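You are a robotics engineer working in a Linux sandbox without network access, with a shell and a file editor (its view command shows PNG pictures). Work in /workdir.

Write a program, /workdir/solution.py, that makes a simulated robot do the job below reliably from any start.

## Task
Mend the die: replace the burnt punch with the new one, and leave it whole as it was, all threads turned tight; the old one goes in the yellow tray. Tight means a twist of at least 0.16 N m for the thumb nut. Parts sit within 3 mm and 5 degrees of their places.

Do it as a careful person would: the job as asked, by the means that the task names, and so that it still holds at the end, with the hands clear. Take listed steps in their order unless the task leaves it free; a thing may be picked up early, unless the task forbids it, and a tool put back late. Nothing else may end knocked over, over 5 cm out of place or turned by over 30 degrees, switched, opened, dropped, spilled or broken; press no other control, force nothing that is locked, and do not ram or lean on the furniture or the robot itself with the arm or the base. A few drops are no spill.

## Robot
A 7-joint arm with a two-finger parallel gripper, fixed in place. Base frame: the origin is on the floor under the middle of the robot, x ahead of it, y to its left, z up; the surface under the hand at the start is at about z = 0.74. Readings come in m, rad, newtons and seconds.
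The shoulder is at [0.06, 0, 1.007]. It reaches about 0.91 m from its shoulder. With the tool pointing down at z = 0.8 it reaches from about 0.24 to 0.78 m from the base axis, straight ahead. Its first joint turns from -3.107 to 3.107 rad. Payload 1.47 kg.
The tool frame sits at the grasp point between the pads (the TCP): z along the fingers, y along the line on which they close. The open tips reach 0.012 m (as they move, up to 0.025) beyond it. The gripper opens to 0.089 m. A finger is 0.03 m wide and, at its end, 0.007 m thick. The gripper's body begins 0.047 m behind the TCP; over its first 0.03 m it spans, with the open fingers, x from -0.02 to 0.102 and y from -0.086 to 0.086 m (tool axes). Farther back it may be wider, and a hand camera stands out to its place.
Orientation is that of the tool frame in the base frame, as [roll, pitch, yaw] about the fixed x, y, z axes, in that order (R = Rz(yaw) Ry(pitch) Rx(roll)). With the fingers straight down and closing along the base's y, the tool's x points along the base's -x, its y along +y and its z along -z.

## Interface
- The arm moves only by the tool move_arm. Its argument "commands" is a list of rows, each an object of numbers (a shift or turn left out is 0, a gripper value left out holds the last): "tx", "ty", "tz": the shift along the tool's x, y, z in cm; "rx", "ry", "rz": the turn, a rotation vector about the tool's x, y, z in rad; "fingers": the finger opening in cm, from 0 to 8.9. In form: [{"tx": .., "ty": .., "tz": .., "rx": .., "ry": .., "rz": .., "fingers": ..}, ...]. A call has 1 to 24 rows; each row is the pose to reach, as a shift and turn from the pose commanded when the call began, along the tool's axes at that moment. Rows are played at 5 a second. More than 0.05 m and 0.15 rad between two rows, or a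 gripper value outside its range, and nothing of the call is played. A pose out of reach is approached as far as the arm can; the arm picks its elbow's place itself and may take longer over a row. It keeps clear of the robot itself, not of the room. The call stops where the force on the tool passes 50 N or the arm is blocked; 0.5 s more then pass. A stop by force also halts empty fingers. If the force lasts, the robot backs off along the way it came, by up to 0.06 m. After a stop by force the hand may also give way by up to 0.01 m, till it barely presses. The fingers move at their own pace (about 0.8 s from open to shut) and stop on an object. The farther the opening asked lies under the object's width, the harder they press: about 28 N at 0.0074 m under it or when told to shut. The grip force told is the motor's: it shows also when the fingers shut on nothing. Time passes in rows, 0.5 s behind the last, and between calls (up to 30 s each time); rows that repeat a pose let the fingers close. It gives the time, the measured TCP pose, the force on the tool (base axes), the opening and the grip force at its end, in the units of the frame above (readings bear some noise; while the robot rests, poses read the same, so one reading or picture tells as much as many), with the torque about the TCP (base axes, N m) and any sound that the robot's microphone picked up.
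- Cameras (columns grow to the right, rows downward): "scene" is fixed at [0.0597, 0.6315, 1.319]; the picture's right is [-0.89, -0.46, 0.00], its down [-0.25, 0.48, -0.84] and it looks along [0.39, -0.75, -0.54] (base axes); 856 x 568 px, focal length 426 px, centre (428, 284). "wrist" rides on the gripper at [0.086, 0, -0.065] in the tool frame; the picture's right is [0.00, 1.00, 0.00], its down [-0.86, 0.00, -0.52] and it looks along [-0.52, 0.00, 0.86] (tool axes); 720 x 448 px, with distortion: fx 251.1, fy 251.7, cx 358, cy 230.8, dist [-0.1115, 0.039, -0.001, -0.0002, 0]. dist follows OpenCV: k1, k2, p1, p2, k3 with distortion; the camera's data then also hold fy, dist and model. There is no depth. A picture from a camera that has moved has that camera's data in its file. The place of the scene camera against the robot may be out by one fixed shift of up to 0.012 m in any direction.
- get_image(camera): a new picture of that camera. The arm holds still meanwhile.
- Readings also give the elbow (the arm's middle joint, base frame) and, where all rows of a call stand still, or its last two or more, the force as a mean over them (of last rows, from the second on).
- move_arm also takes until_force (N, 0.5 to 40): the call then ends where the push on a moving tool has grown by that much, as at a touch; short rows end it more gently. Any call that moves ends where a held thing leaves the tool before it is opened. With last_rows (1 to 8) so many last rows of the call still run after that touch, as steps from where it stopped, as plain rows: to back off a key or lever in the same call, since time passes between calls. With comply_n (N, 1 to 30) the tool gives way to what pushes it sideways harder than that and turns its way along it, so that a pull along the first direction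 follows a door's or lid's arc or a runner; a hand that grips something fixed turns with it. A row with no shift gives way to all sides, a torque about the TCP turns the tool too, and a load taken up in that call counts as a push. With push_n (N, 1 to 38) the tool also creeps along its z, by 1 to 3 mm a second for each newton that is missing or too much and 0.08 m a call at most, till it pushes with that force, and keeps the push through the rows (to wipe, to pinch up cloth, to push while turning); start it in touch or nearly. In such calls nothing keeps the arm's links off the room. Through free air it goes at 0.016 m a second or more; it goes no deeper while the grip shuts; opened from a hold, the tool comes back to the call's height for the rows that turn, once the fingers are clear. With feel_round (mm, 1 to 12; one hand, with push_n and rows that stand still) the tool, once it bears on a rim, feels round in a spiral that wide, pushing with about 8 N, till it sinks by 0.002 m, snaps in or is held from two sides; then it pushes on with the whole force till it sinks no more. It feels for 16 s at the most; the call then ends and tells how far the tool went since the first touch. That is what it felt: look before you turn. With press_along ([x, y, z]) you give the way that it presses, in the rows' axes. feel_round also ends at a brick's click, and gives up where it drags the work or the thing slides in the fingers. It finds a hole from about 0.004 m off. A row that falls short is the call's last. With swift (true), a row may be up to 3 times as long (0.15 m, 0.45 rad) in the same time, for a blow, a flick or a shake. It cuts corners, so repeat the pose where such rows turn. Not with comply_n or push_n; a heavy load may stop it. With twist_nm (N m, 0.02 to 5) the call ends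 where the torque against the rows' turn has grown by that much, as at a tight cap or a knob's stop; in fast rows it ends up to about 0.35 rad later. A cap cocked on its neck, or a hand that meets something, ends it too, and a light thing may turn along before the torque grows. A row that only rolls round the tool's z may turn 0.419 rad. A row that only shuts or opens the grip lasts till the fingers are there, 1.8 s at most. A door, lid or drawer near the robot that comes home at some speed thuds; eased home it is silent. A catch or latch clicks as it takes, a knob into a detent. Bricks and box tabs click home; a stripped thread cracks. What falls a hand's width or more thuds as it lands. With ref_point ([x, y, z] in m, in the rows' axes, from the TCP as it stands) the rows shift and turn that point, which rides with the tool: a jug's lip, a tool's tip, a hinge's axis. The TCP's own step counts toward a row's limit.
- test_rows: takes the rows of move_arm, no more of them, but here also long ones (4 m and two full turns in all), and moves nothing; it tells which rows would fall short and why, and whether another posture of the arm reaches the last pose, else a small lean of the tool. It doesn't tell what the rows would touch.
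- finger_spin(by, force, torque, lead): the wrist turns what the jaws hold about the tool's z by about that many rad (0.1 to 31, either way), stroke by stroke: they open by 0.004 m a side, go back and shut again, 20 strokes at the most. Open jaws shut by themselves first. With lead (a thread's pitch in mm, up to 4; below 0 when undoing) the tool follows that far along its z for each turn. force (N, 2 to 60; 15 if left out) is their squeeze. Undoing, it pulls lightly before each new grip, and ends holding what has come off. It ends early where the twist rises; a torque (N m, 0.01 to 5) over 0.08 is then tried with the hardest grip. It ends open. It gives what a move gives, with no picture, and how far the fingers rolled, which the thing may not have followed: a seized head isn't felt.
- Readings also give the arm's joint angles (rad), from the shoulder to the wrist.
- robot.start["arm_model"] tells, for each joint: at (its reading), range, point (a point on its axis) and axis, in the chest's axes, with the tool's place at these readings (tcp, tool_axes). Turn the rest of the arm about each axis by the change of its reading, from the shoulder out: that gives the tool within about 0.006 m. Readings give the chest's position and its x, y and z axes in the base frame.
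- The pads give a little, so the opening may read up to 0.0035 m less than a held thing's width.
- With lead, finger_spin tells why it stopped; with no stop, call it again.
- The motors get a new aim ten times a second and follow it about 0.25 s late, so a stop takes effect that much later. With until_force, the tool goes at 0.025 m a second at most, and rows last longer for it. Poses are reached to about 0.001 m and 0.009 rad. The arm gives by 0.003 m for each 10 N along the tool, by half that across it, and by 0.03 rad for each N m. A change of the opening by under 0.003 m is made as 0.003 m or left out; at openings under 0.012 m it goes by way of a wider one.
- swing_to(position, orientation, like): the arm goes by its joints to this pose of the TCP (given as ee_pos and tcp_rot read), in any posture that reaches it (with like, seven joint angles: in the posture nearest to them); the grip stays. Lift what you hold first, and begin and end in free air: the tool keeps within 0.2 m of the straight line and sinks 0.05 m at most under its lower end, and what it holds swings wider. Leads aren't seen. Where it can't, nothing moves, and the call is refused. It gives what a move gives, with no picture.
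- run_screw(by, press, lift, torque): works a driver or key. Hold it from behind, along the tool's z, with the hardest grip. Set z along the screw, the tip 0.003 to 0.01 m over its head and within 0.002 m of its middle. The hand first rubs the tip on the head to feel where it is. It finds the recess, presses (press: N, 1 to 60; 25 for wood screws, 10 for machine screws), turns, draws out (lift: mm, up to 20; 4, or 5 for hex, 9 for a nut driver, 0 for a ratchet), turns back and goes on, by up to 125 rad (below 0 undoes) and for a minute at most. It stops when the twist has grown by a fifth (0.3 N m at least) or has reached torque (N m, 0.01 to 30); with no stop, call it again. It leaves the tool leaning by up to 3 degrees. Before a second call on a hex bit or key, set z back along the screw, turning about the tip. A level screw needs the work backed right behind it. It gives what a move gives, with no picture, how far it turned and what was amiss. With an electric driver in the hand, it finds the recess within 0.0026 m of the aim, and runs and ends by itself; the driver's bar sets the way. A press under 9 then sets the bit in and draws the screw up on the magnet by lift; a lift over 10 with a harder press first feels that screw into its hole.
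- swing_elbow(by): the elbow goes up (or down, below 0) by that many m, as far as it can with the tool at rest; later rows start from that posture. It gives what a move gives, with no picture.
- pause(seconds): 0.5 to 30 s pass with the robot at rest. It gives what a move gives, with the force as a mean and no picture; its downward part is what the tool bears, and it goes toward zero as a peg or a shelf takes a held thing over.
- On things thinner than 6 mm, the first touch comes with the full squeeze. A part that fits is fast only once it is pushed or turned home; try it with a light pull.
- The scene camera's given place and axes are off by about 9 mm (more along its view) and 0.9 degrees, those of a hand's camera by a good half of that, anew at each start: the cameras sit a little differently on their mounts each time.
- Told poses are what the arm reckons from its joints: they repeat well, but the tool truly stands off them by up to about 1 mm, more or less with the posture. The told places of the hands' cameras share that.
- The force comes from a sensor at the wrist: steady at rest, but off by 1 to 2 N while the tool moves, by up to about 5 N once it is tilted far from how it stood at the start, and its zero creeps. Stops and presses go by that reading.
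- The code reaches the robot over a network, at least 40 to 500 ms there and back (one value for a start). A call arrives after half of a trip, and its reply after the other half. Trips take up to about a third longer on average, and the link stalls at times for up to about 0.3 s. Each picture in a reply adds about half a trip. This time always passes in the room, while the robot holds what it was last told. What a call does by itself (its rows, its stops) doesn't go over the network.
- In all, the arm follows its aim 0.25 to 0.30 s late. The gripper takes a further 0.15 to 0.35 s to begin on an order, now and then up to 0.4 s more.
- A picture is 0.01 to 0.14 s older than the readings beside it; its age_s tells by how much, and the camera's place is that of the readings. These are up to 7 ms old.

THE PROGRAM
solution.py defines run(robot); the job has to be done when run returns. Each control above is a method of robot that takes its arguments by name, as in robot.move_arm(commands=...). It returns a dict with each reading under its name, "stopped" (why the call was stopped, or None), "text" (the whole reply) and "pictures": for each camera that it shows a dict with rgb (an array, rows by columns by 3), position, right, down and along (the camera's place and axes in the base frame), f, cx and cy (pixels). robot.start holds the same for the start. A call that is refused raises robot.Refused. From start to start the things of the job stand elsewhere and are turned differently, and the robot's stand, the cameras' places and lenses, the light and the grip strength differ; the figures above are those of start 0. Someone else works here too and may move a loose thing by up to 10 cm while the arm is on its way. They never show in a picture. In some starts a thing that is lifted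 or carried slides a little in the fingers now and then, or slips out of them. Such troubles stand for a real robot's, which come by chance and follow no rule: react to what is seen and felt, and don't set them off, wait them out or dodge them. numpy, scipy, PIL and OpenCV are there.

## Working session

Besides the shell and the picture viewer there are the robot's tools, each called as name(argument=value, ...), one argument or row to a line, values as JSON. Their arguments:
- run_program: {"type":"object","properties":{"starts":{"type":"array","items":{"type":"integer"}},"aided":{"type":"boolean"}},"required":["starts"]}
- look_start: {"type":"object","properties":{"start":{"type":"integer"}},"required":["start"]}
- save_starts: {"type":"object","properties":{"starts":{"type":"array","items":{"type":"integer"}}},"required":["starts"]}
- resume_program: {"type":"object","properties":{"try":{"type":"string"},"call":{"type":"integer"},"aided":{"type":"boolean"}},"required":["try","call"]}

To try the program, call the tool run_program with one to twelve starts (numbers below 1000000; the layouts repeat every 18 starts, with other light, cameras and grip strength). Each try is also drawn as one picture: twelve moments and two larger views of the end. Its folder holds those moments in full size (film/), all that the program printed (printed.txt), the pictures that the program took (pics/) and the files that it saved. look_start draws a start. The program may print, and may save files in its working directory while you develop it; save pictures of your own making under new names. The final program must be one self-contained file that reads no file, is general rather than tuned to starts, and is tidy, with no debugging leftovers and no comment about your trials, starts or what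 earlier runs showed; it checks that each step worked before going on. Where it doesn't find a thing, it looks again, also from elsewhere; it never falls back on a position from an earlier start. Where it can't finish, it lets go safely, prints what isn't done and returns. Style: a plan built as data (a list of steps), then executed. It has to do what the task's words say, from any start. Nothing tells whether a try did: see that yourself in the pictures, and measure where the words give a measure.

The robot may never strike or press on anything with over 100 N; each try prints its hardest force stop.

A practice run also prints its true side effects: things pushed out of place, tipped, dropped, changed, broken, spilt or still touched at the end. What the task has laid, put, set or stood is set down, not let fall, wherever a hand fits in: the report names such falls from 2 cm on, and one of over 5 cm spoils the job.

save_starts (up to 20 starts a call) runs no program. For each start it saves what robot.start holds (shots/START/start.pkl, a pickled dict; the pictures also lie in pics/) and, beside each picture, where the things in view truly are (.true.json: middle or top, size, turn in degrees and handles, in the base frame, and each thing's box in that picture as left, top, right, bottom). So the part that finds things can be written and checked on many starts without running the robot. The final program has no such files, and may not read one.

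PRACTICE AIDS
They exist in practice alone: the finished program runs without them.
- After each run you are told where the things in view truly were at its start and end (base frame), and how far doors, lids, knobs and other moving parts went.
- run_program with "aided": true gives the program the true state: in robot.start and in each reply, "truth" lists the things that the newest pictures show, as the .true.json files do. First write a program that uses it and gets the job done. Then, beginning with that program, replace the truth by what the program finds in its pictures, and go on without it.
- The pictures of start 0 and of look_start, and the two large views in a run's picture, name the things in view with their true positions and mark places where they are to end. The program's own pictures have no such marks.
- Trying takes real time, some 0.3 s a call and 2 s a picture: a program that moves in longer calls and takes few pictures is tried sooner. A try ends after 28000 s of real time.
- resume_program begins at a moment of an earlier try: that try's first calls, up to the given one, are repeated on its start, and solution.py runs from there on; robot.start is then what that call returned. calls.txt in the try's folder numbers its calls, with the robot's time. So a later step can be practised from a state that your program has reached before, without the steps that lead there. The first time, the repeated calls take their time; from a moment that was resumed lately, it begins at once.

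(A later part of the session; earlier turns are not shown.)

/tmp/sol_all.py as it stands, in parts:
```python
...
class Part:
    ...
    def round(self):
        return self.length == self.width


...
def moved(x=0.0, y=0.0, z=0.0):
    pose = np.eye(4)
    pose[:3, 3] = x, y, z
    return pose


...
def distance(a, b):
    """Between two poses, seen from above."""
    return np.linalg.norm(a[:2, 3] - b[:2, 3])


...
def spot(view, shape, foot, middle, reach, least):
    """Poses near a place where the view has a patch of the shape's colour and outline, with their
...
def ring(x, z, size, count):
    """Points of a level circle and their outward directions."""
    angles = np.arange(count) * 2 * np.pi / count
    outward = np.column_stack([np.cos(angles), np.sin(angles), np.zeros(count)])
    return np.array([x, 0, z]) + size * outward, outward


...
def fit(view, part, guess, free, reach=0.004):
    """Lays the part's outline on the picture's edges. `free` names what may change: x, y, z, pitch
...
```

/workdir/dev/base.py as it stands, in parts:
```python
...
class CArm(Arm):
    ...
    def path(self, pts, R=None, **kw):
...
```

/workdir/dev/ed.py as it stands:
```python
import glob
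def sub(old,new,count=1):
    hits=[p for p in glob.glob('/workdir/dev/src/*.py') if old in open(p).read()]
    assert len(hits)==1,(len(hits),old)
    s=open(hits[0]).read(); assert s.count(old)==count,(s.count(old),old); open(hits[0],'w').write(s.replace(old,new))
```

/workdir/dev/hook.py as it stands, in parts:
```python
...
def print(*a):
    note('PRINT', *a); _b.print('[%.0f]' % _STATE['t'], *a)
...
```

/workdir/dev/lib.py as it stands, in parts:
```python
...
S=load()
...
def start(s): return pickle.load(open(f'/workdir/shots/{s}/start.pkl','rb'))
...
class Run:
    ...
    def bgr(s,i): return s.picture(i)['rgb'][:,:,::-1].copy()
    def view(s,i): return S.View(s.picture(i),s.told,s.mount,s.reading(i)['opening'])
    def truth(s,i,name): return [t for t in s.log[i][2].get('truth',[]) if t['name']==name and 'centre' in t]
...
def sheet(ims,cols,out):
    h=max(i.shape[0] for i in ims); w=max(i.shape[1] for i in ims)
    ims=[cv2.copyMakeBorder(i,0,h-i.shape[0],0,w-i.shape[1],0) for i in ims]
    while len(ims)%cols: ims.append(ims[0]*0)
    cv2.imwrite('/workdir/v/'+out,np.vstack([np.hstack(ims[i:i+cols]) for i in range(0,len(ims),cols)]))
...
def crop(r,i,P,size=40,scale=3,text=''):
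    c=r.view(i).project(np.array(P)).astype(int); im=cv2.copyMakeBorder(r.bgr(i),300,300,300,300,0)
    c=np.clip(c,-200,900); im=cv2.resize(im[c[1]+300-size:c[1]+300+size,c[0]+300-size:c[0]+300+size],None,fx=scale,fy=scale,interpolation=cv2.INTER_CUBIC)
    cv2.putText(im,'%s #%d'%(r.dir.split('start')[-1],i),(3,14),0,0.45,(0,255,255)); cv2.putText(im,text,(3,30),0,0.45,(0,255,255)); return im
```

run_program(
  starts=[0,1,2,3,4,6,7,8],
  aided=true,
)

```text
start 0: the program ran to its end; ended at 629 s after 293 calls; force stops 0; side effects: none; picture: runs/019_start0/film.png
truly, at the start (base frame, m): flange pilot middle [0.601, -0.262, 0.775], turned -135.0 degrees; punch plate middle [0.601, -0.262, 0.832], turned -135.0 degrees; black backing bar middle [0.601, -0.262, 0.862], turned -135.0 degrees; blue top plate middle [0.601, -0.262, 0.874], turned -135.0 degrees; silver punch middle [0.634, -0.229, 0.828], turned -135.0 degrees; new punch middle [0.488, -0.432, 0.769], turned 18.0 degrees; die anvil middle [0.634, -0.229, 0.771], turned -135.0 degrees; die spring middle [0.663, -0.2, 0.797], turned -135.0 degrees; die anvil middle [0.568, -0.294, 0.771], turned -135.0 degrees; die spring middle [0.539, -0.324, 0.797], turned -135.0 degrees; thumb nut middle [0.663, -0.2, 0.891], turned -135.0 degrees; thumb nut middle [0.539, -0.324, 0.891], turned -135.0 degrees; burnt punch middle [0.568, -0.294, 0.828], turned -135.0 degrees; tape measure middle [0.304, -0.276, 0.773], turned -136.0 degrees; green solenoid valve middle [0.258, -0.506, 0.765], turned -133.0 degrees; blue solenoid valve middle [0.208, -0.555, 0.765], turned -138.0 degrees
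truly, at the end (base frame, m): flange pilot middle [0.601, -0.262, 0.775], turned -135.0 degrees; punch plate middle [0.601, -0.262, 0.832], turned -135.0 degrees; black backing bar middle [0.502, -0.163, 0.745], turned -135.0 degrees; blue top plate middle [0.439, -0.1, 0.747], turned -135.0 degrees; silver punch middle [0.634, -0.229, 0.828], turned -135.0 degrees; new punch middle [0.541, -0.347, 0.868], turned -14.0 degrees; die anvil middle [0.634, -0.229, 0.771], turned -135.0 degrees; die spring middle [0.663, -0.2, 0.797], turned -135.0 degrees; die anvil middle [0.568, -0.294, 0.771], turned -135.0 degrees; die spring middle [0.539, -0.324, 0.797], turned -135.0 degrees; thumb nut middle [0.608, -0.029, 0.749], turned 135.0 degrees; thumb nut middle [0.552, 0.028, 0.749], turned 144.0 degrees; burnt punch middle [0.812, -0.23, 0.773], turned -16.0 degrees; yellow tray top [0.831, -0.213, 0.744], turned -137.0 degrees; leaflet middle [0.647, -0.492, 0.873], turned -132.0 degrees; tape measure middle [0.304, -0.276, 0.773], turned -136.0 degrees
[343] take off the top plate: the top plate slipped out of the fingers
[513] put the new punch in: the new punch slipped out of the fingers
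[535] put the new punch in: the new punch is not where it was
[556] put the new punch in: the new punch is not where it was
[579] put the new punch in: the new punch is not where it was
[602] put the new punch in: the new punch is not where it was
[625] put the new punch in: the new punch is not where it was
[625] Not done: put the new punch in; put the backing bar back; put the top plate back; start the left thumb nut; turn the left thumb nut tight; start the right thumb nut; turn the right thumb nut tight; see that the burnt punch is still in the tray.

start 1: the program ran to its end; ended at 592 s after 225 calls; force stops 0; side effects: none; picture: runs/019_start1/film.png
truly, at the start (base frame, m): flange pilot middle [0.71, 0.04, 0.775], turned -90.0 degrees; punch plate middle [0.71, 0.04, 0.832], turned -90.0 degrees; black backing bar middle [0.71, 0.04, 0.862], turned -90.0 degrees; blue top plate middle [0.71, 0.04, 0.874], turned -90.0 degrees; silver punch middle [0.71, 0.086, 0.828], turned -90.0 degrees; new punch middle [0.783, -0.155, 0.769], turned -48.0 degrees; die anvil middle [0.71, 0.086, 0.771], turned -90.0 degrees; die spring middle [0.71, 0.128, 0.797], turned -90.0 degrees; die anvil middle [0.71, -0.006, 0.771], turned -90.0 degrees; die spring middle [0.71, -0.048, 0.797], turned -90.0 degrees; thumb nut middle [0.71, 0.128, 0.891], turned -90.0 degrees; thumb nut middle [0.71, -0.048, 0.891], turned -90.0 degrees; burnt punch middle [0.71, -0.006, 0.828], turned -90.0 degrees; yellow tray top [0.645, 0.259, 0.744], turned -66.0 degrees; tape measure middle [0.51, -0.18, 0.773], turned -91.0 degrees; yellow tray middle [0.645, 0.259, 0.757], turned -66.0 degrees
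truly, at the end (base frame, m): flange pilot middle [0.71, 0.04, 0.775], turned -90.0 degrees; punch plate middle [0.71, 0.04, 0.832], turned -90.0 degrees; black backing bar middle [0.71, 0.04, 0.862], turned -90.0 degrees; blue top plate middle [0.71, 0.04, 0.874], turned -90.0 degrees; silver punch middle [0.71, 0.086, 0.828], turned -90.0 degrees; new punch middle [0.783, -0.155, 0.769], turned -48.0 degrees; die anvil middle [0.71, 0.086, 0.771], turned -90.0 degrees; die spring middle [0.71, 0.128, 0.797], turned -90.0 degrees; die anvil middle [0.71, -0.006, 0.771], turned -90.0 degrees; die spring middle [0.71, -0.048, 0.797], turned -90.0 degrees; thumb nut middle [0.619, 0.145, 0.749], turned -140.0 degrees; thumb nut middle [0.47, 0.21, 0.749], turned -155.0 degrees; burnt punch middle [0.71, -0.006, 0.828], turned -90.0 degrees; yellow tray top [0.649, 0.261, 0.744], turned -66.0 degrees; yellow tray middle [0.649, 0.261, 0.757], turned -66.0 degrees; leaflet middle [0.979, 0.147, 0.873], turned -82.0 degrees
[219] take off the right thumb nut: the right thumb nut slipped out of the fingers
[414] take off the left thumb nut: the left thumb nut slipped out of the fingers
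[447] take off the left thumb nut: the fingers met something on their way down
[482] take off the left thumb nut: the fingers met something on their way down
[517] take off the left thumb nut: the fingers met something on their way down
[552] take off the left thumb nut: the fingers met something on their way down
[588] take off the left thumb nut: the fingers met something on their way down
[588] Not done: take off the left thumb nut; take off the top plate; take off the backing bar; find the burnt punch; put the burnt punch in the tray; put the new punch in; put the backing bar back; put the top plate back; start the left thumb nut; turn the left thumb nut tight; start the right thumb nut; turn the right thumb nut tight; see that the burnt punch is still in the tray.

start 2: the program ran to its end; ended at 531 s after 212 calls; force stops 0; side effects: none; picture: runs/019_start2/film.png
truly, at the start (base frame, m): flange pilot middle [0.61, 0.24, 0.775], turned -90.0 degrees; punch plate middle [0.61, 0.24, 0.832], turned -90.0 degrees; black backing bar middle [0.61, 0.24, 0.862], turned -90.0 degrees; blue top plate middle [0.61, 0.24, 0.874], turned -90.0 degrees; silver punch middle [0.61, 0.286, 0.828], turned -90.0 degrees; new punch middle [0.497, -0.005, 0.769], turned -99.0 degrees; die anvil middle [0.61, 0.286, 0.771], turned -90.0 degrees; die spring middle [0.61, 0.328, 0.797], turned -90.0 degrees; die anvil middle [0.61, 0.194, 0.771], turned -90.0 degrees; die spring middle [0.61, 0.152, 0.797], turned -90.0 degrees; thumb nut middle [0.61, 0.328, 0.891], turned -90.0 degrees; thumb nut middle [0.61, 0.152, 0.891], turned -90.0 degrees; burnt punch middle [0.61, 0.194, 0.828], turned -90.0 degrees; yellow tray top [0.598, 0.518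, 0.744], turned -64.0 degrees
truly, at the end (base frame, m): flange pilot middle [0.61, 0.24, 0.775], turned -90.0 degrees; punch plate middle [0.61, 0.24, 0.832], turned -90.0 degrees; black backing bar middle [0.61, 0.24, 0.862], turned -90.0 degrees; blue top plate middle [0.61, 0.24, 0.874], turned -90.0 degrees; silver punch middle [0.61, 0.286, 0.828], turned -90.0 degrees; new punch middle [0.497, -0.005, 0.769], turned -99.0 degrees; die anvil middle [0.61, 0.286, 0.771], turned -90.0 degrees; die spring middle [0.61, 0.328, 0.797], turned -90.0 degrees; die anvil middle [0.61, 0.194, 0.771], turned -90.0 degrees; die spring middle [0.61, 0.152, 0.797], turned -90.0 degrees; thumb nut middle [0.503, 0.463, 0.749], turned 86.0 degrees; thumb nut middle [0.37, 0.411, 0.749], turned -168.0 degrees; burnt punch middle [0.61, 0.194, 0.828], turned -90.0 degrees; yellow tray top [0.598, 0.518, 0.744], turned -64.0 degrees; yellow tray middle [0.598, 0.518, 0.757], turned -64.0 degrees; leaflet middle [0.85, 0.335, 0.873], turned -84.0 degrees
[345] take off the left thumb nut: the left thumb nut slipped out of the fingers
[388] take off the left thumb nut: the left thumb nut is not where it was
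[423] take off the left thumb nut: the left thumb nut is not where it was
[458] take off the left thumb nut: the left thumb nut is not where it was
[492] take off the left thumb nut: the left thumb nut is not where it was
[526] take off the left thumb nut: the left thumb nut is not where it was
[526] Not done: take off the left thumb nut; take off the top plate; take off the backing bar; find the burnt punch; put the burnt punch in the tray; put the new punch in; put the backing bar back; put the top plate back; start the left thumb nut; turn the left thumb nut tight; start the right thumb nut; turn the right thumb nut tight; see that the burnt punch is still in the tray.

start 3: the program ran to its end; ended at 1032 s after 466 calls; force stops 0; side effects: none; picture: runs/019_start3/film.png
truly, at the start (base frame, m): flange pilot middle [0.66, 0.19, 0.775], turned -90.0 degrees; punch plate middle [0.66, 0.19, 0.832], turned -90.0 degrees; black backing bar middle [0.66, 0.19, 0.862], turned -90.0 degrees; blue top plate middle [0.66, 0.19, 0.874], turned -90.0 degrees; silver punch middle [0.66, 0.236, 0.828], turned -90.0 degrees; new punch middle [0.539, -0.019, 0.769], turned -37.0 degrees; die anvil middle [0.66, 0.236, 0.771], turned -90.0 degrees; die spring middle [0.66, 0.278, 0.797], turned -90.0 degrees; die anvil middle [0.66, 0.144, 0.771], turned -90.0 degrees; die spring middle [0.66, 0.102, 0.797], turned -90.0 degrees; thumb nut middle [0.66, 0.278, 0.891], turned -90.0 degrees; thumb nut middle [0.66, 0.102, 0.891], turned -90.0 degrees; burnt punch middle [0.66, 0.144, 0.828], turned -90.0 degrees; yellow tray top [0.598, 0.428, 0.744], turned -97.0 degrees; tape measure middle [0.46, -0.03, 0.773], turned -91.0 degrees
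truly, at the end (base frame, m): flange pilot middle [0.66, 0.19, 0.775], turned -90.0 degrees; punch plate middle [0.66, 0.19, 0.832], turned -90.0 degrees; black backing bar middle [0.66, 0.19, 0.862], turned -90.0 degrees; blue top plate middle [0.66, 0.19, 0.874], turned -90.0 degrees; silver punch middle [0.66, 0.236, 0.828], turned -90.0 degrees; new punch middle [0.661, 0.143, 0.828], turned 58.0 degrees; die anvil middle [0.66, 0.236, 0.771], turned -90.0 degrees; die spring middle [0.66, 0.278, 0.797], turned -90.0 degrees; die anvil middle [0.66, 0.144, 0.771], turned -90.0 degrees; die spring middle [0.66, 0.102, 0.797], turned -90.0 degrees; thumb nut middle [0.457, 0.185, 0.749], turned -166.0 degrees; burnt punch middle [0.598, 0.428, 0.773], turned -73.0 degrees; yellow tray top [0.598, 0.428, 0.744], turned -97.0 degrees; tape measure middle [0.46, -0.03, 0.773], turned -91.0 degrees; yellow tray middle [0.598, 0.428, 0.757], turned -97.0 degrees
[306] take off the left thumb nut: the left thumb nut slipped out of the fingers
[496] put the new punch in: the new punch slipped out of the fingers
[878] start the right thumb nut: the right thumb nut slipped out of the fingers
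[906] start the right thumb nut: the right thumb nut is not where it was
[937] start the right thumb nut: the right thumb nut is not where it was
[967] start the right thumb nut: the right thumb nut is not where it was
[998] start the right thumb nut: the right thumb nut is not where it was
[1028] start the right thumb nut: the right thumb nut is not where it was
[1028] Not done: start the right thumb nut; turn the right thumb nut tight; see that the burnt punch is still in the tray.

start 4: the program ran to its end; ended at 465 s after 210 calls; force stops 0; side effects: none; picture: runs/019_start4/film.png
truly, at the start (base frame, m): flange pilot middle [0.71, 0.04, 0.775], turned -90.0 degrees; punch plate middle [0.71, 0.04, 0.832], turned -90.0 degrees; black backing bar middle [0.71, 0.04, 0.862], turned -90.0 degrees; blue top plate middle [0.71, 0.04, 0.874], turned -90.0 degrees; silver punch middle [0.71, 0.086, 0.828], turned -90.0 degrees; new punch middle [0.592, -0.16, 0.769], turned 72.0 degrees; die anvil middle [0.71, 0.086, 0.771], turned -90.0 degrees; die spring middle [0.71, 0.128, 0.797], turned -90.0 degrees; die anvil middle [0.71, -0.006, 0.771], turned -90.0 degrees; die spring middle [0.71, -0.048, 0.797], turned -90.0 degrees; thumb nut middle [0.71, 0.128, 0.891], turned -90.0 degrees; thumb nut middle [0.71, -0.048, 0.891], turned -90.0 degrees; burnt punch middle [0.71, -0.006, 0.828], turned -90.0 degrees; yellow tray top [0.749, 0.286, 0.744], turned -116.0 degrees; tape measure middle [0.51, -0.18, 0.773], turned -91.0 degrees
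truly, at the end (base frame, m): flange pilot middle [0.71, 0.04, 0.775], turned -90.0 degrees; punch plate middle [0.71, 0.04, 0.832], turned -90.0 degrees; black backing bar middle [0.71, 0.04, 0.862], turned -90.0 degrees; blue top plate middle [0.71, 0.04, 0.874], turned -90.0 degrees; silver punch middle [0.71, 0.086, 0.828], turned -90.0 degrees; new punch middle [0.592, -0.16, 0.769], turned 72.0 degrees; die anvil middle [0.71, 0.086, 0.771], turned -90.0 degrees; die spring middle [0.71, 0.128, 0.797], turned -90.0 degrees; die anvil middle [0.71, -0.006, 0.771], turned -90.0 degrees; die spring middle [0.71, -0.048, 0.797], turned -90.0 degrees; thumb nut middle [0.61, 0.16, 0.749], turned 72.0 degrees; thumb nut middle [0.471, 0.211, 0.749], turned 180.0 degrees; burnt punch middle [0.71, -0.006, 0.828], turned -90.0 degrees; yellow tray top [0.749, 0.286, 0.744], turned -116.0 degrees; yellow tray middle [0.749, 0.286, 0.757], turned -116.0 degrees
[309] take off the left thumb nut: the left thumb nut slipped out of the fingers
[338] take off the left thumb nut: the left thumb nut is not where it was
[370] take off the left thumb nut: the left thumb nut is not where it was
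[400] take off the left thumb nut: the left thumb nut is not where it was
[430] take off the left thumb nut: the left thumb nut is not where it was
[461] take off the left thumb nut: the left thumb nut is not where it was
[461] Not done: take off the left thumb nut; take off the top plate; take off the backing bar; find the burnt punch; put the burnt punch in the tray; put the new punch in; put the backing bar back; put the top plate back; start the left thumb nut; turn the left thumb nut tight; start the right thumb nut; turn the right thumb nut tight; see that the burnt punch is still in the tray.

start 6: the program ran to its end; ended at 741 s after 331 calls; force stops 0; side effects: none; picture: runs/019_start6/film.png
truly, at the start (base frame, m): flange pilot middle [0.601, -0.403, 0.775], turned -135.0 degrees; punch plate middle [0.601, -0.403, 0.832], turned -135.0 degrees; black backing bar middle [0.601, -0.403, 0.862], turned -135.0 degrees; blue top plate middle [0.601, -0.403, 0.874], turned -135.0 degrees; silver punch middle [0.633, -0.371, 0.828], turned -135.0 degrees; new punch middle [0.471, -0.408, 0.769], turned 11.0 degrees; die anvil middle [0.633, -0.371, 0.771], turned -135.0 degrees; die spring middle [0.663, -0.341, 0.797], turned -135.0 degrees; die anvil middle [0.568, -0.436, 0.771], turned -135.0 degrees; die spring middle [0.539, -0.465, 0.797], turned -135.0 degrees; thumb nut middle [0.663, -0.341, 0.891], turned -135.0 degrees; thumb nut middle [0.539, -0.465, 0.891], turned -135.0 degrees; burnt punch middle [0.568, -0.436, 0.828], turned -135.0 degrees; yellow tray top [0.827, -0.279, 0.744], turned -137.0 degrees; tape measure middle [0.304, -0.417, 0.773], turned -136.0 degrees
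truly, at the end (base frame, m): flange pilot middle [0.601, -0.403, 0.775], turned -135.0 degrees; punch plate middle [0.601, -0.403, 0.832], turned -135.0 degrees; black backing bar middle [0.516, -0.288, 0.745], turned -136.0 degrees; blue top plate middle [0.439, -0.24, 0.747], turned -135.0 degrees; silver punch middle [0.633, -0.371, 0.828], turned -135.0 degrees; new punch middle [0.482, -0.383, 0.753], turned 16.0 degrees; die anvil middle [0.633, -0.371, 0.771], turned -135.0 degrees; die spring middle [0.663, -0.341, 0.797], turned -135.0 degrees; die anvil middle [0.568, -0.436, 0.771], turned -135.0 degrees; die spring middle [0.539, -0.465, 0.797], turned -135.0 degrees; thumb nut middle [0.63, -0.149, 0.749], turned 132.0 degrees; thumb nut middle [0.552, -0.113, 0.749], turned 159.0 degrees; burnt punch middle [0.819, -0.27, 0.773], turned -51.0 degrees; yellow tray top [0.827, -0.279, 0.744], turned -137.0 degrees; tape measure middle [0.304, -0.417, 0.773], turned -136.0 degrees
[306] take off the left thumb nut: the left thumb nut slipped out of the fingers
[342] take off the left thumb nut: the left thumb nut slipped out of the fingers
[343] take off the left thumb nut: the arm was stopped on its way
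[494] put the burnt punch in the tray: the burnt punch slipped out of the fingers
[588] put the new punch in: the new punch slipped out of the fingers
[620] put the new punch in: the fingers met something on their way down
[651] put the new punch in: the fingers met something on their way down
[681] put the new punch in: the fingers met something on their way down
[709] put the new punch in: the fingers met something on their way down
[737] put the new punch in: the fingers met something on their way down
[737] Not done: put the new punch in; put the backing bar back; put the top plate back; start the left thumb nut; turn the left thumb nut tight; start the right thumb nut; turn the right thumb nut tight; see that the burnt punch is still in the tray.

start 7: the program ran to its end; ended at 1412 s after 511 calls; force stops 0; side effects: none; picture: runs/019_start7/film.png
truly, at the start (base frame, m): flange pilot middle [0.66, 0.14, 0.775], turned -90.0 degrees; punch plate middle [0.66, 0.14, 0.832], turned -90.0 degrees; black backing bar middle [0.66, 0.14, 0.862], turned -90.0 degrees; blue top plate middle [0.66, 0.14, 0.874], turned -90.0 degrees; silver punch middle [0.66, 0.186, 0.828], turned -90.0 degrees; new punch middle [0.549, -0.085, 0.769], turned 109.0 degrees; die anvil middle [0.66, 0.186, 0.771], turned -90.0 degrees; die spring middle [0.66, 0.228, 0.797], turned -90.0 degrees; die anvil middle [0.66, 0.094, 0.771], turned -90.0 degrees; die spring middle [0.66, 0.052, 0.797], turned -90.0 degrees; thumb nut middle [0.66, 0.228, 0.891], turned -90.0 degrees; thumb nut middle [0.66, 0.052, 0.891], turned -90.0 degrees; burnt punch middle [0.66, 0.094, 0.828], turned -90.0 degrees; yellow tray top [0.691, 0.388, 0.744], turned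 -92.0 degrees
truly, at the end (base frame, m): flange pilot middle [0.66, 0.14, 0.775], turned -90.0 degrees; punch plate middle [0.66, 0.14, 0.832], turned -90.0 degrees; black backing bar middle [0.576, 0.138, 0.745], turned -91.0 degrees; blue top plate middle [0.43, 0.14, 0.747], turned -90.0 degrees; silver punch middle [0.66, 0.186, 0.828], turned -90.0 degrees; new punch middle [0.549, -0.085, 0.769], turned 109.0 degrees; die anvil middle [0.66, 0.186, 0.771], turned -90.0 degrees; die spring middle [0.66, 0.228, 0.797], turned -90.0 degrees; die anvil middle [0.66, 0.094, 0.771], turned -90.0 degrees; die spring middle [0.66, 0.052, 0.797], turned -90.0 degrees; thumb nut middle [0.501, 0.311, 0.749], turned -175.0 degrees; thumb nut middle [0.42, 0.31, 0.749], turned -170.0 degrees; burnt punch middle [0.66, 0.094, 0.828], turned -90.0 degrees; yellow tray top [0.691, 0.388, 0.744], turned -92.0 degrees; tape measure middle [0.46, -0.08, 0.773], turned -91.0 degrees; leaflet middle [0.884, 0.111, 0.873], turned -86.0 degrees
[376] take off the backing bar: the backing bar slipped out of the fingers
[578] take off the backing bar: no hold was found on the backing bar
[793] take off the backing bar: no hold was found on the backing bar
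[994] take off the backing bar: no hold was found on the backing bar
[1202] take off the backing bar: no hold was found on the backing bar
[1409] take off the backing bar: no hold was found on the backing bar
[1409] Not done: take off the backing bar; find the burnt punch; put the burnt punch in the tray; put the new punch in; put the backing bar back; put the top plate back; start the left thumb nut; turn the left thumb nut tight; start the right thumb nut; turn the right thumb nut tight; see that the burnt punch is still in the tray.

start 8: the program ran to its end; ended at 739 s after 316 calls; force stops 0; side effects: none; picture: runs/019_start8/film.png
truly, at the start (base frame, m): flange pilot middle [0.495, -0.368, 0.775], turned -135.0 degrees; punch plate middle [0.495, -0.368, 0.832], turned -135.0 degrees; black backing bar middle [0.495, -0.368, 0.862], turned -135.0 degrees; blue top plate middle [0.495, -0.368, 0.874], turned -135.0 degrees; silver punch middle [0.527, -0.335, 0.828], turned -135.0 degrees; die anvil middle [0.527, -0.335, 0.771], turned -135.0 degrees; die spring middle [0.557, -0.306, 0.797], turned -135.0 degrees; die anvil middle [0.462, -0.4, 0.771], turned -135.0 degrees; die spring middle [0.433, -0.43, 0.797], turned -135.0 degrees; thumb nut middle [0.557, -0.306, 0.891], turned -135.0 degrees; thumb nut middle [0.433, -0.43, 0.891], turned -135.0 degrees; burnt punch middle [0.462, -0.4, 0.828], turned -135.0 degrees; yellow tray top [0.68, -0.202, 0.744], turned -151.0 degrees
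truly, at the end (base frame, m): flange pilot middle [0.495, -0.368, 0.775], turned -135.0 degrees; punch plate middle [0.495, -0.368, 0.832], turned -135.0 degrees; black backing bar middle [0.396, -0.27, 0.745], turned -135.0 degrees; blue top plate middle [0.332, -0.206, 0.747], turned -135.0 degrees; silver punch middle [0.527, -0.335, 0.828], turned -135.0 degrees; new punch middle [0.284, -0.411, 0.75], turned -138.0 degrees; die anvil middle [0.527, -0.335, 0.771], turned -135.0 degrees; die spring middle [0.557, -0.306, 0.797], turned -135.0 degrees; die anvil middle [0.462, -0.4, 0.771], turned -135.0 degrees; die spring middle [0.433, -0.43, 0.797], turned -135.0 degrees; burnt punch middle [0.681, -0.202, 0.773], turned -130.0 degrees; yellow tray top [0.68, -0.202, 0.744], turned -151.0 degrees; tape measure middle [0.198, -0.383, 0.773], turned -137.0 degrees; green solenoid valve middle [0.152, -0.612, 0.765], turned -133.0 degrees; orange solenoid valve middle [0.23, -0.689, 0.765], turned -131.0 degrees; blue solenoid valve middle [0.102, -0.661, 0.765], turned -138.0 degrees
[317] take off the left thumb nut: the left thumb nut slipped out of the fingers
[520] put the new punch in: the new punch slipped out of the fingers
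[608] put the new punch in: the fingers met something on their way down
[642] put the new punch in: the fingers met something on their way down
[674] put the new punch in: the fingers met something on their way down
[705] put the new punch in: the fingers met something on their way down
[735] put the new punch in: the fingers met something on their way down
[735] Not done: put the new punch in; put the backing bar back; put the top plate back; start the left thumb nut; turn the left thumb nut tight; start the right thumb nut; turn the right thumb nut tight; see that the burnt punch is still in the tray.
```

```bash
cd /workdir/dev; cat > t16.py <<'E'
from lib import *
import sys
ims=[]
for s in (0,1,2,3,4,6,7,8):
    r=Run('019_start%d'%s)
    print(s,[l[l.index('DROPPED')+8:][:60] for l in r.txt.split('\n') if 'DROPPED' in l])
    ms=list(re.finditer(r'#(\d+)\]\s+find (.*?) -> (<.*>)',r.txt)); m=ms[-1]; i=int(m.group(1))-1
    name=m.group(2).replace('left ','').replace('right ','').replace('backing','black backing')
    print('    ',m.group(3),[(t['centre'],t['tilt']) for t in r.truth(i,name)], re.findall(r'best_hold.*-> (.*)',r.txt)[-1])
    im=r.bgr(i)[:260,180:540].copy(); cv2.putText(im,'%d #%d'%(s,i),(3,16),0,0.6,(0,255,255),2); ims.append(im)
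sheet(ims,4,'p.png')
E
python t16.py
```

```text
0 ['top plate die frame [-0.    -0.     0.189] opening 0.0', 'new punch die frame [-0.068 -0.005  0.246] opening 0.0']
     <new punch [ 0.5411 -0.3476  0.8308]/[0. 0. 0.] 2.00> [([0.541, -0.347, 0.868], 0)] [ 0.5411 -0.3476  0.8988]/[180.   0. -75.] 
1 ['left thumb nut die frame [0.12  0.066 0.205] opening 0.0']
     <left thumb nut [0.6193 0.1452 0.7402]/[0. 0. 0.] 2.12> [([0.619, 0.145, 0.749], 0), ([0.47, 0.21, 0.749], 0)] [0.6193 0.1452 0.7672]/[180.   0. 165.] 
2 ['left thumb nut die frame [0.17  0.165 0.054] opening 0.0']
     <left thumb nut [0.5034 0.4626 0.7407]/[0. 0. 0.] 2.08> [([0.503, 0.463, 0.749], 180), ([0.37, 0.411, 0.749], 0)] [0.5034 0.4626 0.7677]/[-180.    0. -165.] 
3 ['left thumb nut die frame [0.088 0.    0.205] opening 0.0', 'new punch die frame [-0.209  0.12   0.083] opening 0.0', 'right thumb nut die frame [-0.069  0.018  0.205] opening 0.0']
     <right thumb nut [0.4582 0.1844 0.7397]/[0. 0. 0.] 2.04> [([0.457, 0.185, 0.749], 180)] [0.4582 0.1844 0.7667]/[ 180.    0. -120.] 
4 ['left thumb nut die frame [0.17  0.16  0.205] opening 0.0']
     <left thumb nut [0.6086 0.1603 0.7393]/[0. 0. 0.] 2.05> [([0.61, 0.16, 0.749], 180), ([0.471, 0.211, 0.749], 0)] [0.6086 0.1603 0.7663]/[180.   0. 165.] 
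6 ['left thumb nut die frame [0.201 0.158 0.042] opening 0.0', 'burnt punch die frame [-0.039  0.001  0.246] opening 0.0', 'new punch die frame [-0.067  0.038  0.246] opening 0.0']
     <new punch(side) [ 0.4685 -0.3673  0.7406]/[  0.   0. 128.] 1.00> [([0.481, -0.383, 0.754], 75)] [ 0.4609 -0.3576  0.7696]/[180. -43. -52.] 
7 ['backing bar die frame [-0.     0.071  0.204] opening 0.0']
     <backing bar [0.5762 0.1384 0.7403]/[ 0.   0.  89.4] 2.12> [([0.576, 0.138, 0.745], 0)] None 
8 ['new punch die frame [-0.072 -0.127  0.084] opening 0.0']
     <new punch(side) [ 0.2785 -0.3921  0.7405]/[  0.   0. 104.] 1.00> [([0.284, -0.411, 0.75], 84)] [ 0.2755 -0.3802  0.7695]/[180. -43. -76.] 
```

View /workdir/v/p.png

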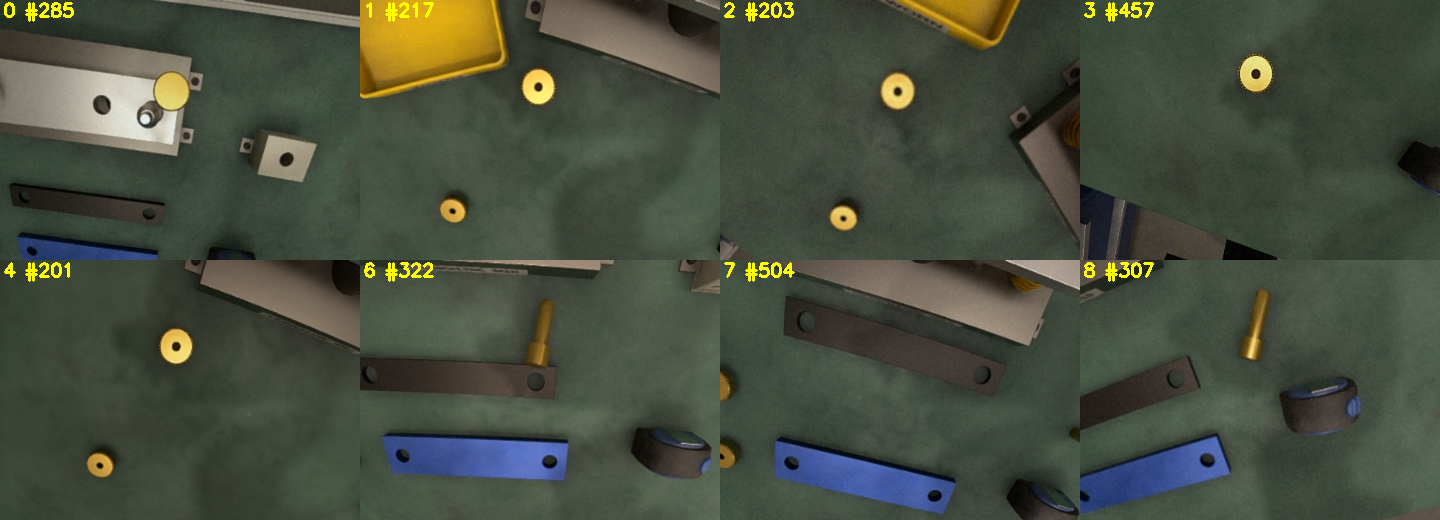

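```bash
cd /workdir/dev; cat > t17.py <<'E'
from lib import *
ims=[]
for s in (1,2,3,4):
    r=Run('019_start%d'%s)
    m=list(re.finditer(r'#(\d+)\]\s+find (.*?) -> <[a-z ]*\[([^\]]*)\]',r.txt))[-1]; i=int(m.group(1))-1; P=np.array(m.group(3).split(),float)
    for k in [i]+[k for k in r.pics if k>i][:2]:
        v=r.view(k); f=S.spot(v,S.NUT,P[2],P,0.02,0.1)
        ims.append(crop(r,k,P+[0,0,0.012],45,4,str([(round(float(x[1]),2),round(1000*float(np.linalg.norm(x[0][:2,3]-P[:2])),1)) for x in f[:1]])))
    while len(ims)%3: ims.append(ims[0]*0)
sheet([ims[i] for i in (0,3,6,9,1,4,7,10,2,5,8,11)],4,'p.png')
E
python t17.py
```

```text
(no output)
```

View /workdir/v/p.png

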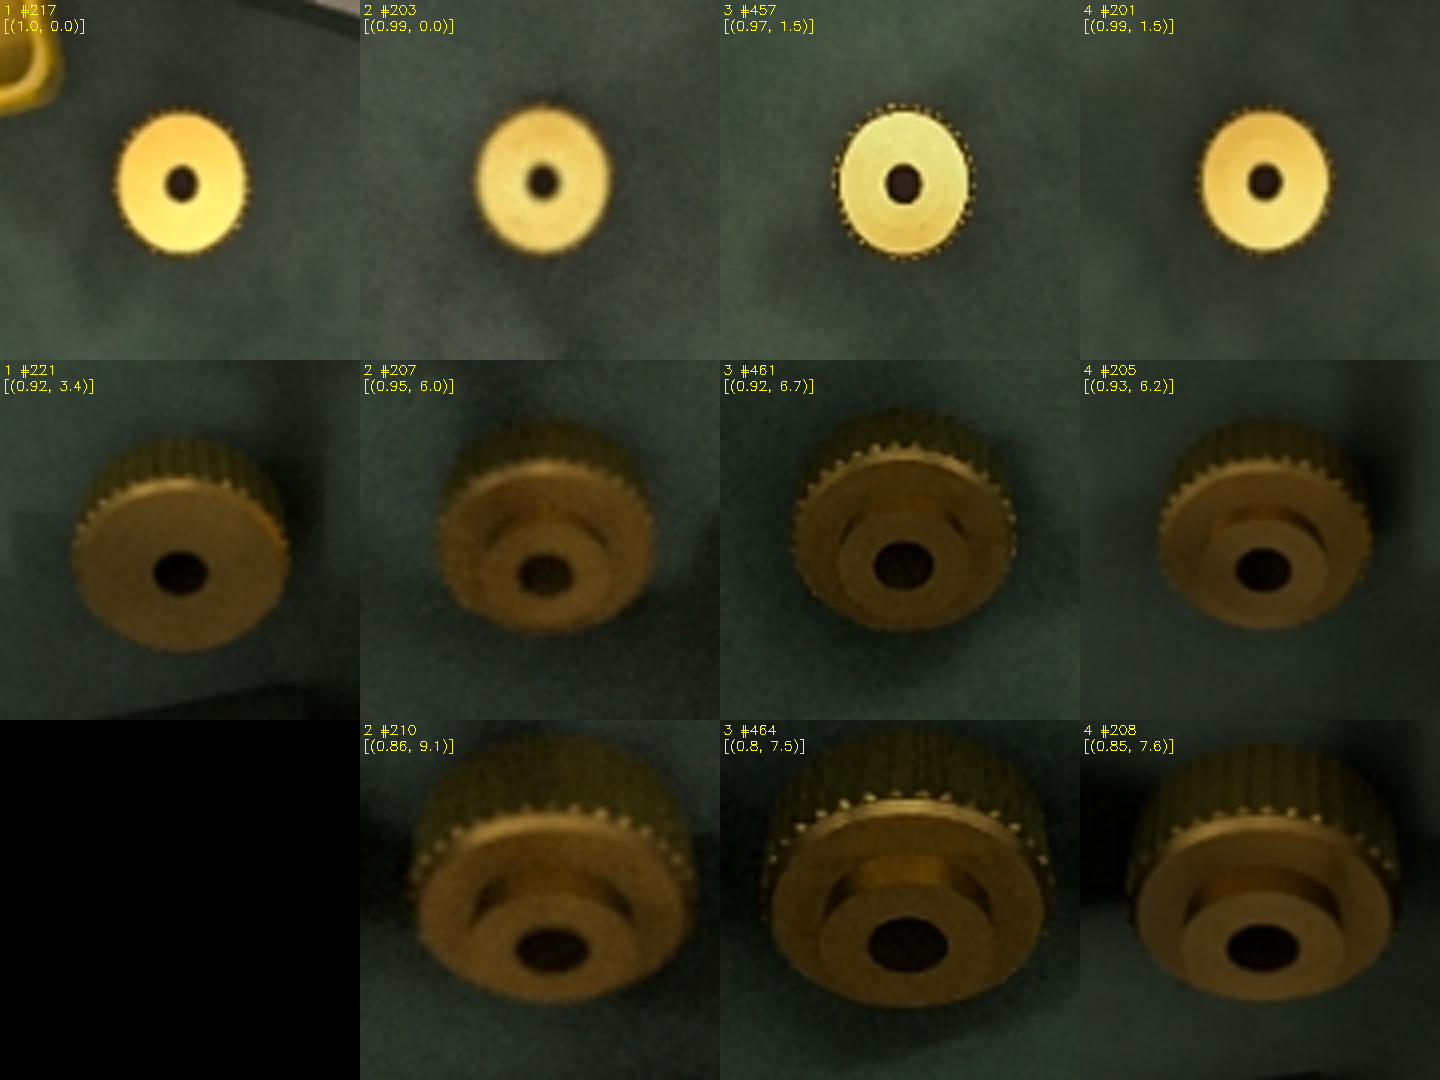

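```bash
cd /workdir/dev; python - <<'E'
from lib import *
r=Run('019_start7'); i=int(re.search(r'#(\d+)\]\s+drag',r.txt).group(1))
for k in range(i-4,i+1):
    n,kw,x=r.log[k]
    if n!='get_image': print(k,len(kw.get('commands',[])),kw.get('until_force'),x['ee_pos'],x['tcp_rot'],x['ft_force'],x['opening'],(x['stopped'] or '')[:60])
for s in (1,8):
    r=Run('019_start%d'%s); i=int(re.search(r'#(\d+)\] PRINT.*fingers met',r.txt).group(1)); x=r.log[i-1][2]; print(s,x['ee_pos'],x['tcp_rot'],x['ft_force'],x['wrist_torque'],x['joint angles'])
print([ (j['range']) for j in start(0)['arm_model']['joints']] if 'joints' in start(0)['arm_model'] else start(0)['arm_model'])
import glob
f=sorted(glob.glob('/workdir/runs/019_start7/film/*')); print(len(f),[os.path.basename(x) for x in f][:14],cv2.imread(f[0]).shape)
E
```

```text
181 4 None [0.5717, 0.1377, 0.9433] [-3.14, 0.0, 2.616] [0.1, -0.5, 0.0] 0.0 
182 11 10 [0.5723, 0.1374, 0.7953] [-3.14, 0.0, 2.616] [-0.2, -0.6, -0.2] 0.0 
183 16 10 [0.5725, 0.1374, 0.7743] [-3.14, 0.0, 2.616] [-0.4, -0.7, 1.4] 0.0 stopped in row 15: the force on the tool changed by as much 
184 10 None [0.5226, 0.1381, 0.7739] [-3.14, 0.0, 2.616] [0.2, -1.1, 0.2] 0.0 
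185 7 None [0.5222, 0.1368, 0.9434] [-3.14, 0.0, 2.616] [0.4, -0.9, 0.2] 0.0 
1 [0.6202, 0.145, 0.7975] [3.14, 0.002, 2.878] [0.3, 0.0, 0.4] [0.03, -0.03, -0.02] [-0.105, 0.611, 0.414, 1.763, -0.316, 0.833, -2.421]
8 [0.2768, -0.3813, 0.7749] [3.137, -0.749, -1.325] [0.3, -0.6, 0.8] [0.13, 0.04, -0.03] [-1.669, 0.23, 0.611, 2.55, -2.454, 0.442, 2.601]
{'at': [-0.92118, -0.17698, -0.01396, 1.87361, -0.00209, 1.44548, 2.20767], 'range': [[-3.05433, 3.05433], [-2.02458, 2.05949], [-3.05433, 3.05433], [-0.05236, 3.15905], [-3.05433, 3.05433], [-1.65806, 3.10669], [-3.05433, 3.05433]], 'point': [[0.06, 0.0, 0.0], [0.06, 0.0, 0.0], [0.0288, 0.0411, 0.2884], [0.0595, -0.0005, 0.2977], [0.267, -0.2817, 0.3316], [0.267, -0.2817, 0.3316], [0.3122, -0.3428, 0.2345]], 'axis': [[0.0, 0.0, 1.0], [0.7963, 0.6049, 0.0], [-0.1065, 0.1402, 0.9844], [0.8045, 0.594, 0.0024], [0.5896, -0.7979, -0.1255], [0.8043, 0.5942, 0.0003], [0.0, 0.0006, -1.0]], 'slides': [False, False, False, False, False, False, False], 'tcp': [0.3122, -0.3427, 0.0847], 'tool_axes': [[-1.0, 0.0005, 0.0], [0.0005, 1.0, 0.0006], [0.0, 0.0006, -1.0]]}
12 ['00_0s.png', '01_37s.png', '02_101s.png', '03_147s.png', '04_219s.png', '05_303s.png', '06_482s.png', '07_672s.png', '08_839s.png', '09_988s.png', '10_1222s.png', '11_1412s.png'] (400, 640, 3)
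```

View /workdir/runs/019_start8/film.png

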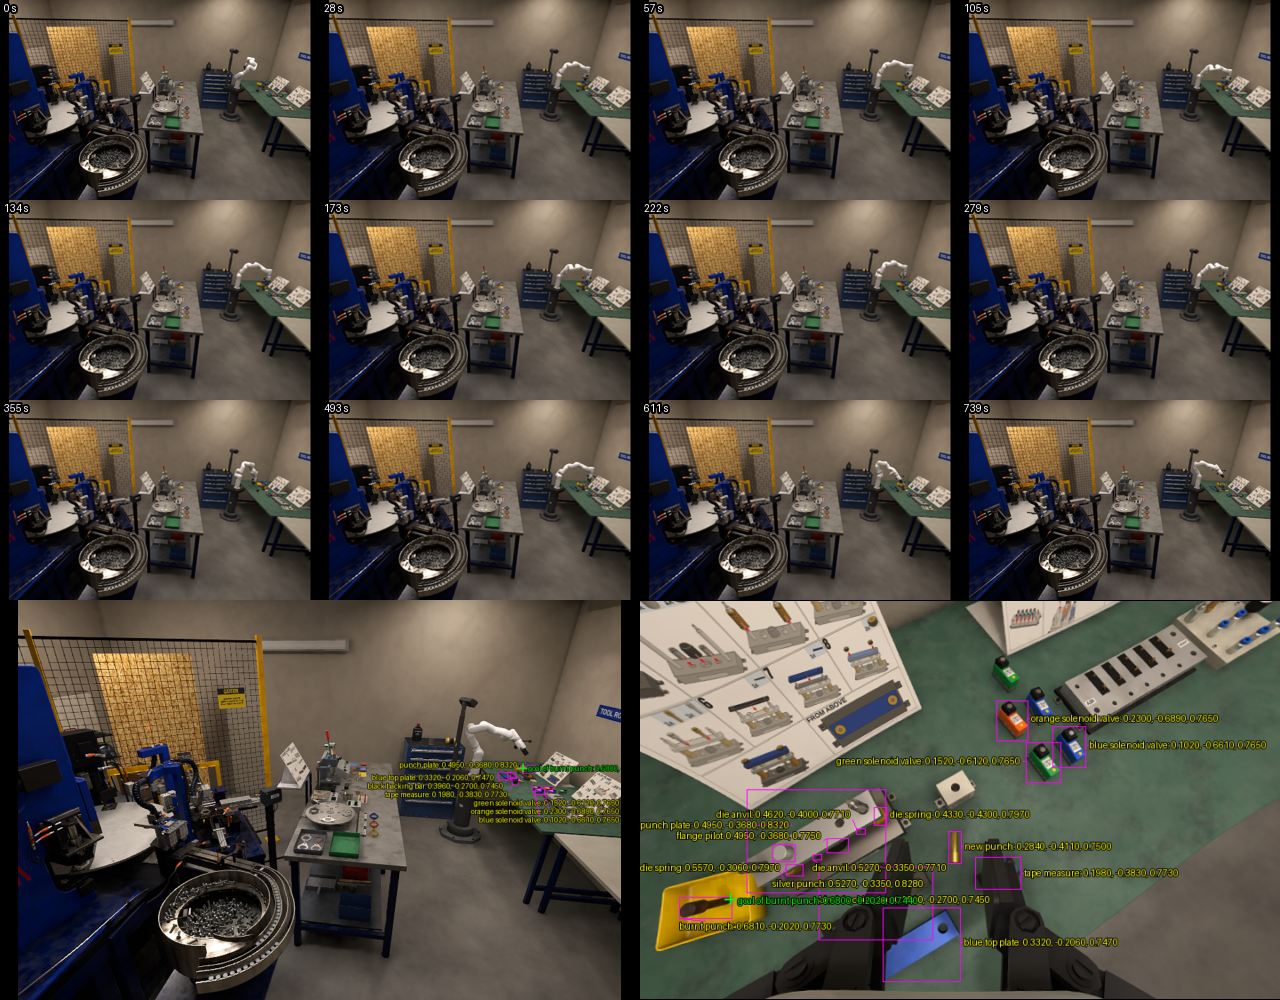

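```bash
cd /workdir/dev; python - <<'E'
from ed import sub
sub("""    sharp: bool = True      # whether its outline shows well enough to be measured
""","""    sharp: bool = True      # whether its outline shows well enough to be measured
    hub: float = 0.0        # height of a hub that stands on the top face
    heel: tuple = ()        # of a fallen part: (x, z, turn) of what it stands on when it is next tipped up
""")
sub("points, outward = ring(x, part.height, size, 32 if part.round else 16)","points, outward = ring(x, part.height + part.hub, size, 32 if part.round else 16)")
E
cat > t18.py <<'E'
from lib import *
FL=S.replace(S.NUT,height=0.014,hub=0.004)
out={0:[],180:[]}
for d in sorted(glob.glob('/workdir/runs/01[89]_*')):
    r=Run(os.path.basename(d))
    for m in re.finditer(r'#(\d+)\]\s+best_hold <[a-z]* thumb nut \[([^\]]*)\]/\[([^\]]*)\] ([\d.]+)> -> \[',r.txt):
        pose=S.moved(*np.array(m.group(2).split(),float)); i0=int(m.group(1))
        t=min(r.truth(i0-1,'thumb nut'),key=lambda t:np.linalg.norm(np.array(t['centre'])-pose[:3,3]))
        o=[]
        for i in [i for i in r.pics if i0<=i<i0+10][:2]:
            v=r.view(i)
            if v.tool[2,3]>pose[2,3]+0.1: continue
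            for sh in (S.NUT,FL):
                p,met=S.fit(v,sh,pose,'x y'); o.append('%.2f/%.0f'%(met,1000*S.distance(p,pose)))
            o.append('|')
        out[180 if t['tilt']>90 else 0].append(d[-11:].replace('start','')+' '+' '.join(o))
for k in out: print(k); print('\n'.join('   '.join(out[k][i:i+3]) for i in range(0,len(out[k]),3)))
E
python t18.py
```

```text
0
018_15 0.86/1 0.59/1 | 0.94/1 0.57/1 |   018_15 0.91/1 0.64/1 | 0.83/1 0.64/1 |   018_15 0.91/1 0.65/1 | 0.88/1 0.65/1 |
018_15 0.91/0 0.67/1 | 0.77/1 0.63/1 |   018_22 0.88/0 0.55/0 | 0.85/1 0.68/1 |   018_22 0.88/0 0.56/0 | 0.87/1 0.62/1 |
018_22 0.89/1 0.53/1 | 0.80/0 0.62/1 |   018_25 0.86/1 0.54/1 | 0.85/1 0.65/1 |   018_25 0.88/0 0.55/0 | 0.84/1 0.58/1 |
018_26 0.89/1 0.55/1 | 0.77/1 0.65/1 |   018_26 0.89/0 0.54/0 | 0.85/1 0.63/2 |   018_28 0.85/0 0.55/1 | 0.82/1 0.62/1 |
018_28 0.86/0 0.54/0 | 0.83/0 0.59/1 |   018_31 0.86/0 0.54/0 | 0.85/1 0.65/1 |   018_31 0.89/0 0.57/0 | 0.82/0 0.65/0 |
018_31 0.88/0 0.57/0 | 0.87/0 0.62/0 |   /018_5 0.88/0 0.54/0 | 0.89/0 0.65/1 |   /018_5 0.89/0 0.57/0 | 0.77/0 0.62/0 |
/019_1 0.88/1 0.58/1 | 0.89/0 0.56/0 |   /019_1 0.86/0 0.56/1 |   /019_1 0.86/0 0.58/1 |
/019_1 0.83/0 0.55/1 |   /019_1 0.86/1 0.58/1 |   /019_1 0.89/1 0.55/1 |
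/019_3 0.95/2 0.56/2 | 1.00/3 0.56/3 |   /019_3 0.85/0 0.55/0 | 0.89/0 0.65/0 |   /019_3 0.88/0 0.52/1 | 0.91/0 0.60/0 |
/019_6 0.88/0 0.55/0 | 0.86/1 0.58/1 |   /019_6 0.89/0 0.58/0 | 0.78/0 0.59/0 |   /019_8 0.74/0 0.56/1 | 0.89/1 0.56/1 |
180
/019_2 0.54/1 0.88/1 | 0.54/1 0.92/1 |   /019_2 0.54/1 0.88/1 | 0.56/1 0.94/1 |   /019_2 0.57/1 0.88/1 | 0.54/1 0.94/1 |
/019_2 0.55/1 0.85/0 | 0.54/1 0.92/1 |   /019_2 0.54/1 0.88/1 | 0.56/1 0.92/1 |   /019_3 0.56/0 0.83/0 | 0.56/0 0.91/0 |
/019_3 0.53/0 0.83/0 | 0.55/0 0.91/0 |   /019_3 0.56/0 0.85/0 | 0.55/0 0.85/0 |   /019_3 0.58/0 0.86/0 | 0.53/1 0.85/0 |
/019_3 0.53/0 0.82/0 | 0.55/0 0.94/0 |   /019_4 0.57/0 0.88/0 | 0.55/1 0.78/1 |   /019_4 0.55/0 0.86/0 | 0.55/1 0.83/1 |
/019_4 0.57/0 0.88/0 | 0.55/1 0.83/1 |   /019_4 0.58/1 0.88/1 | 0.56/1 0.80/1 |   /019_4 0.55/1 0.86/1 | 0.55/1 0.84/1 |
```

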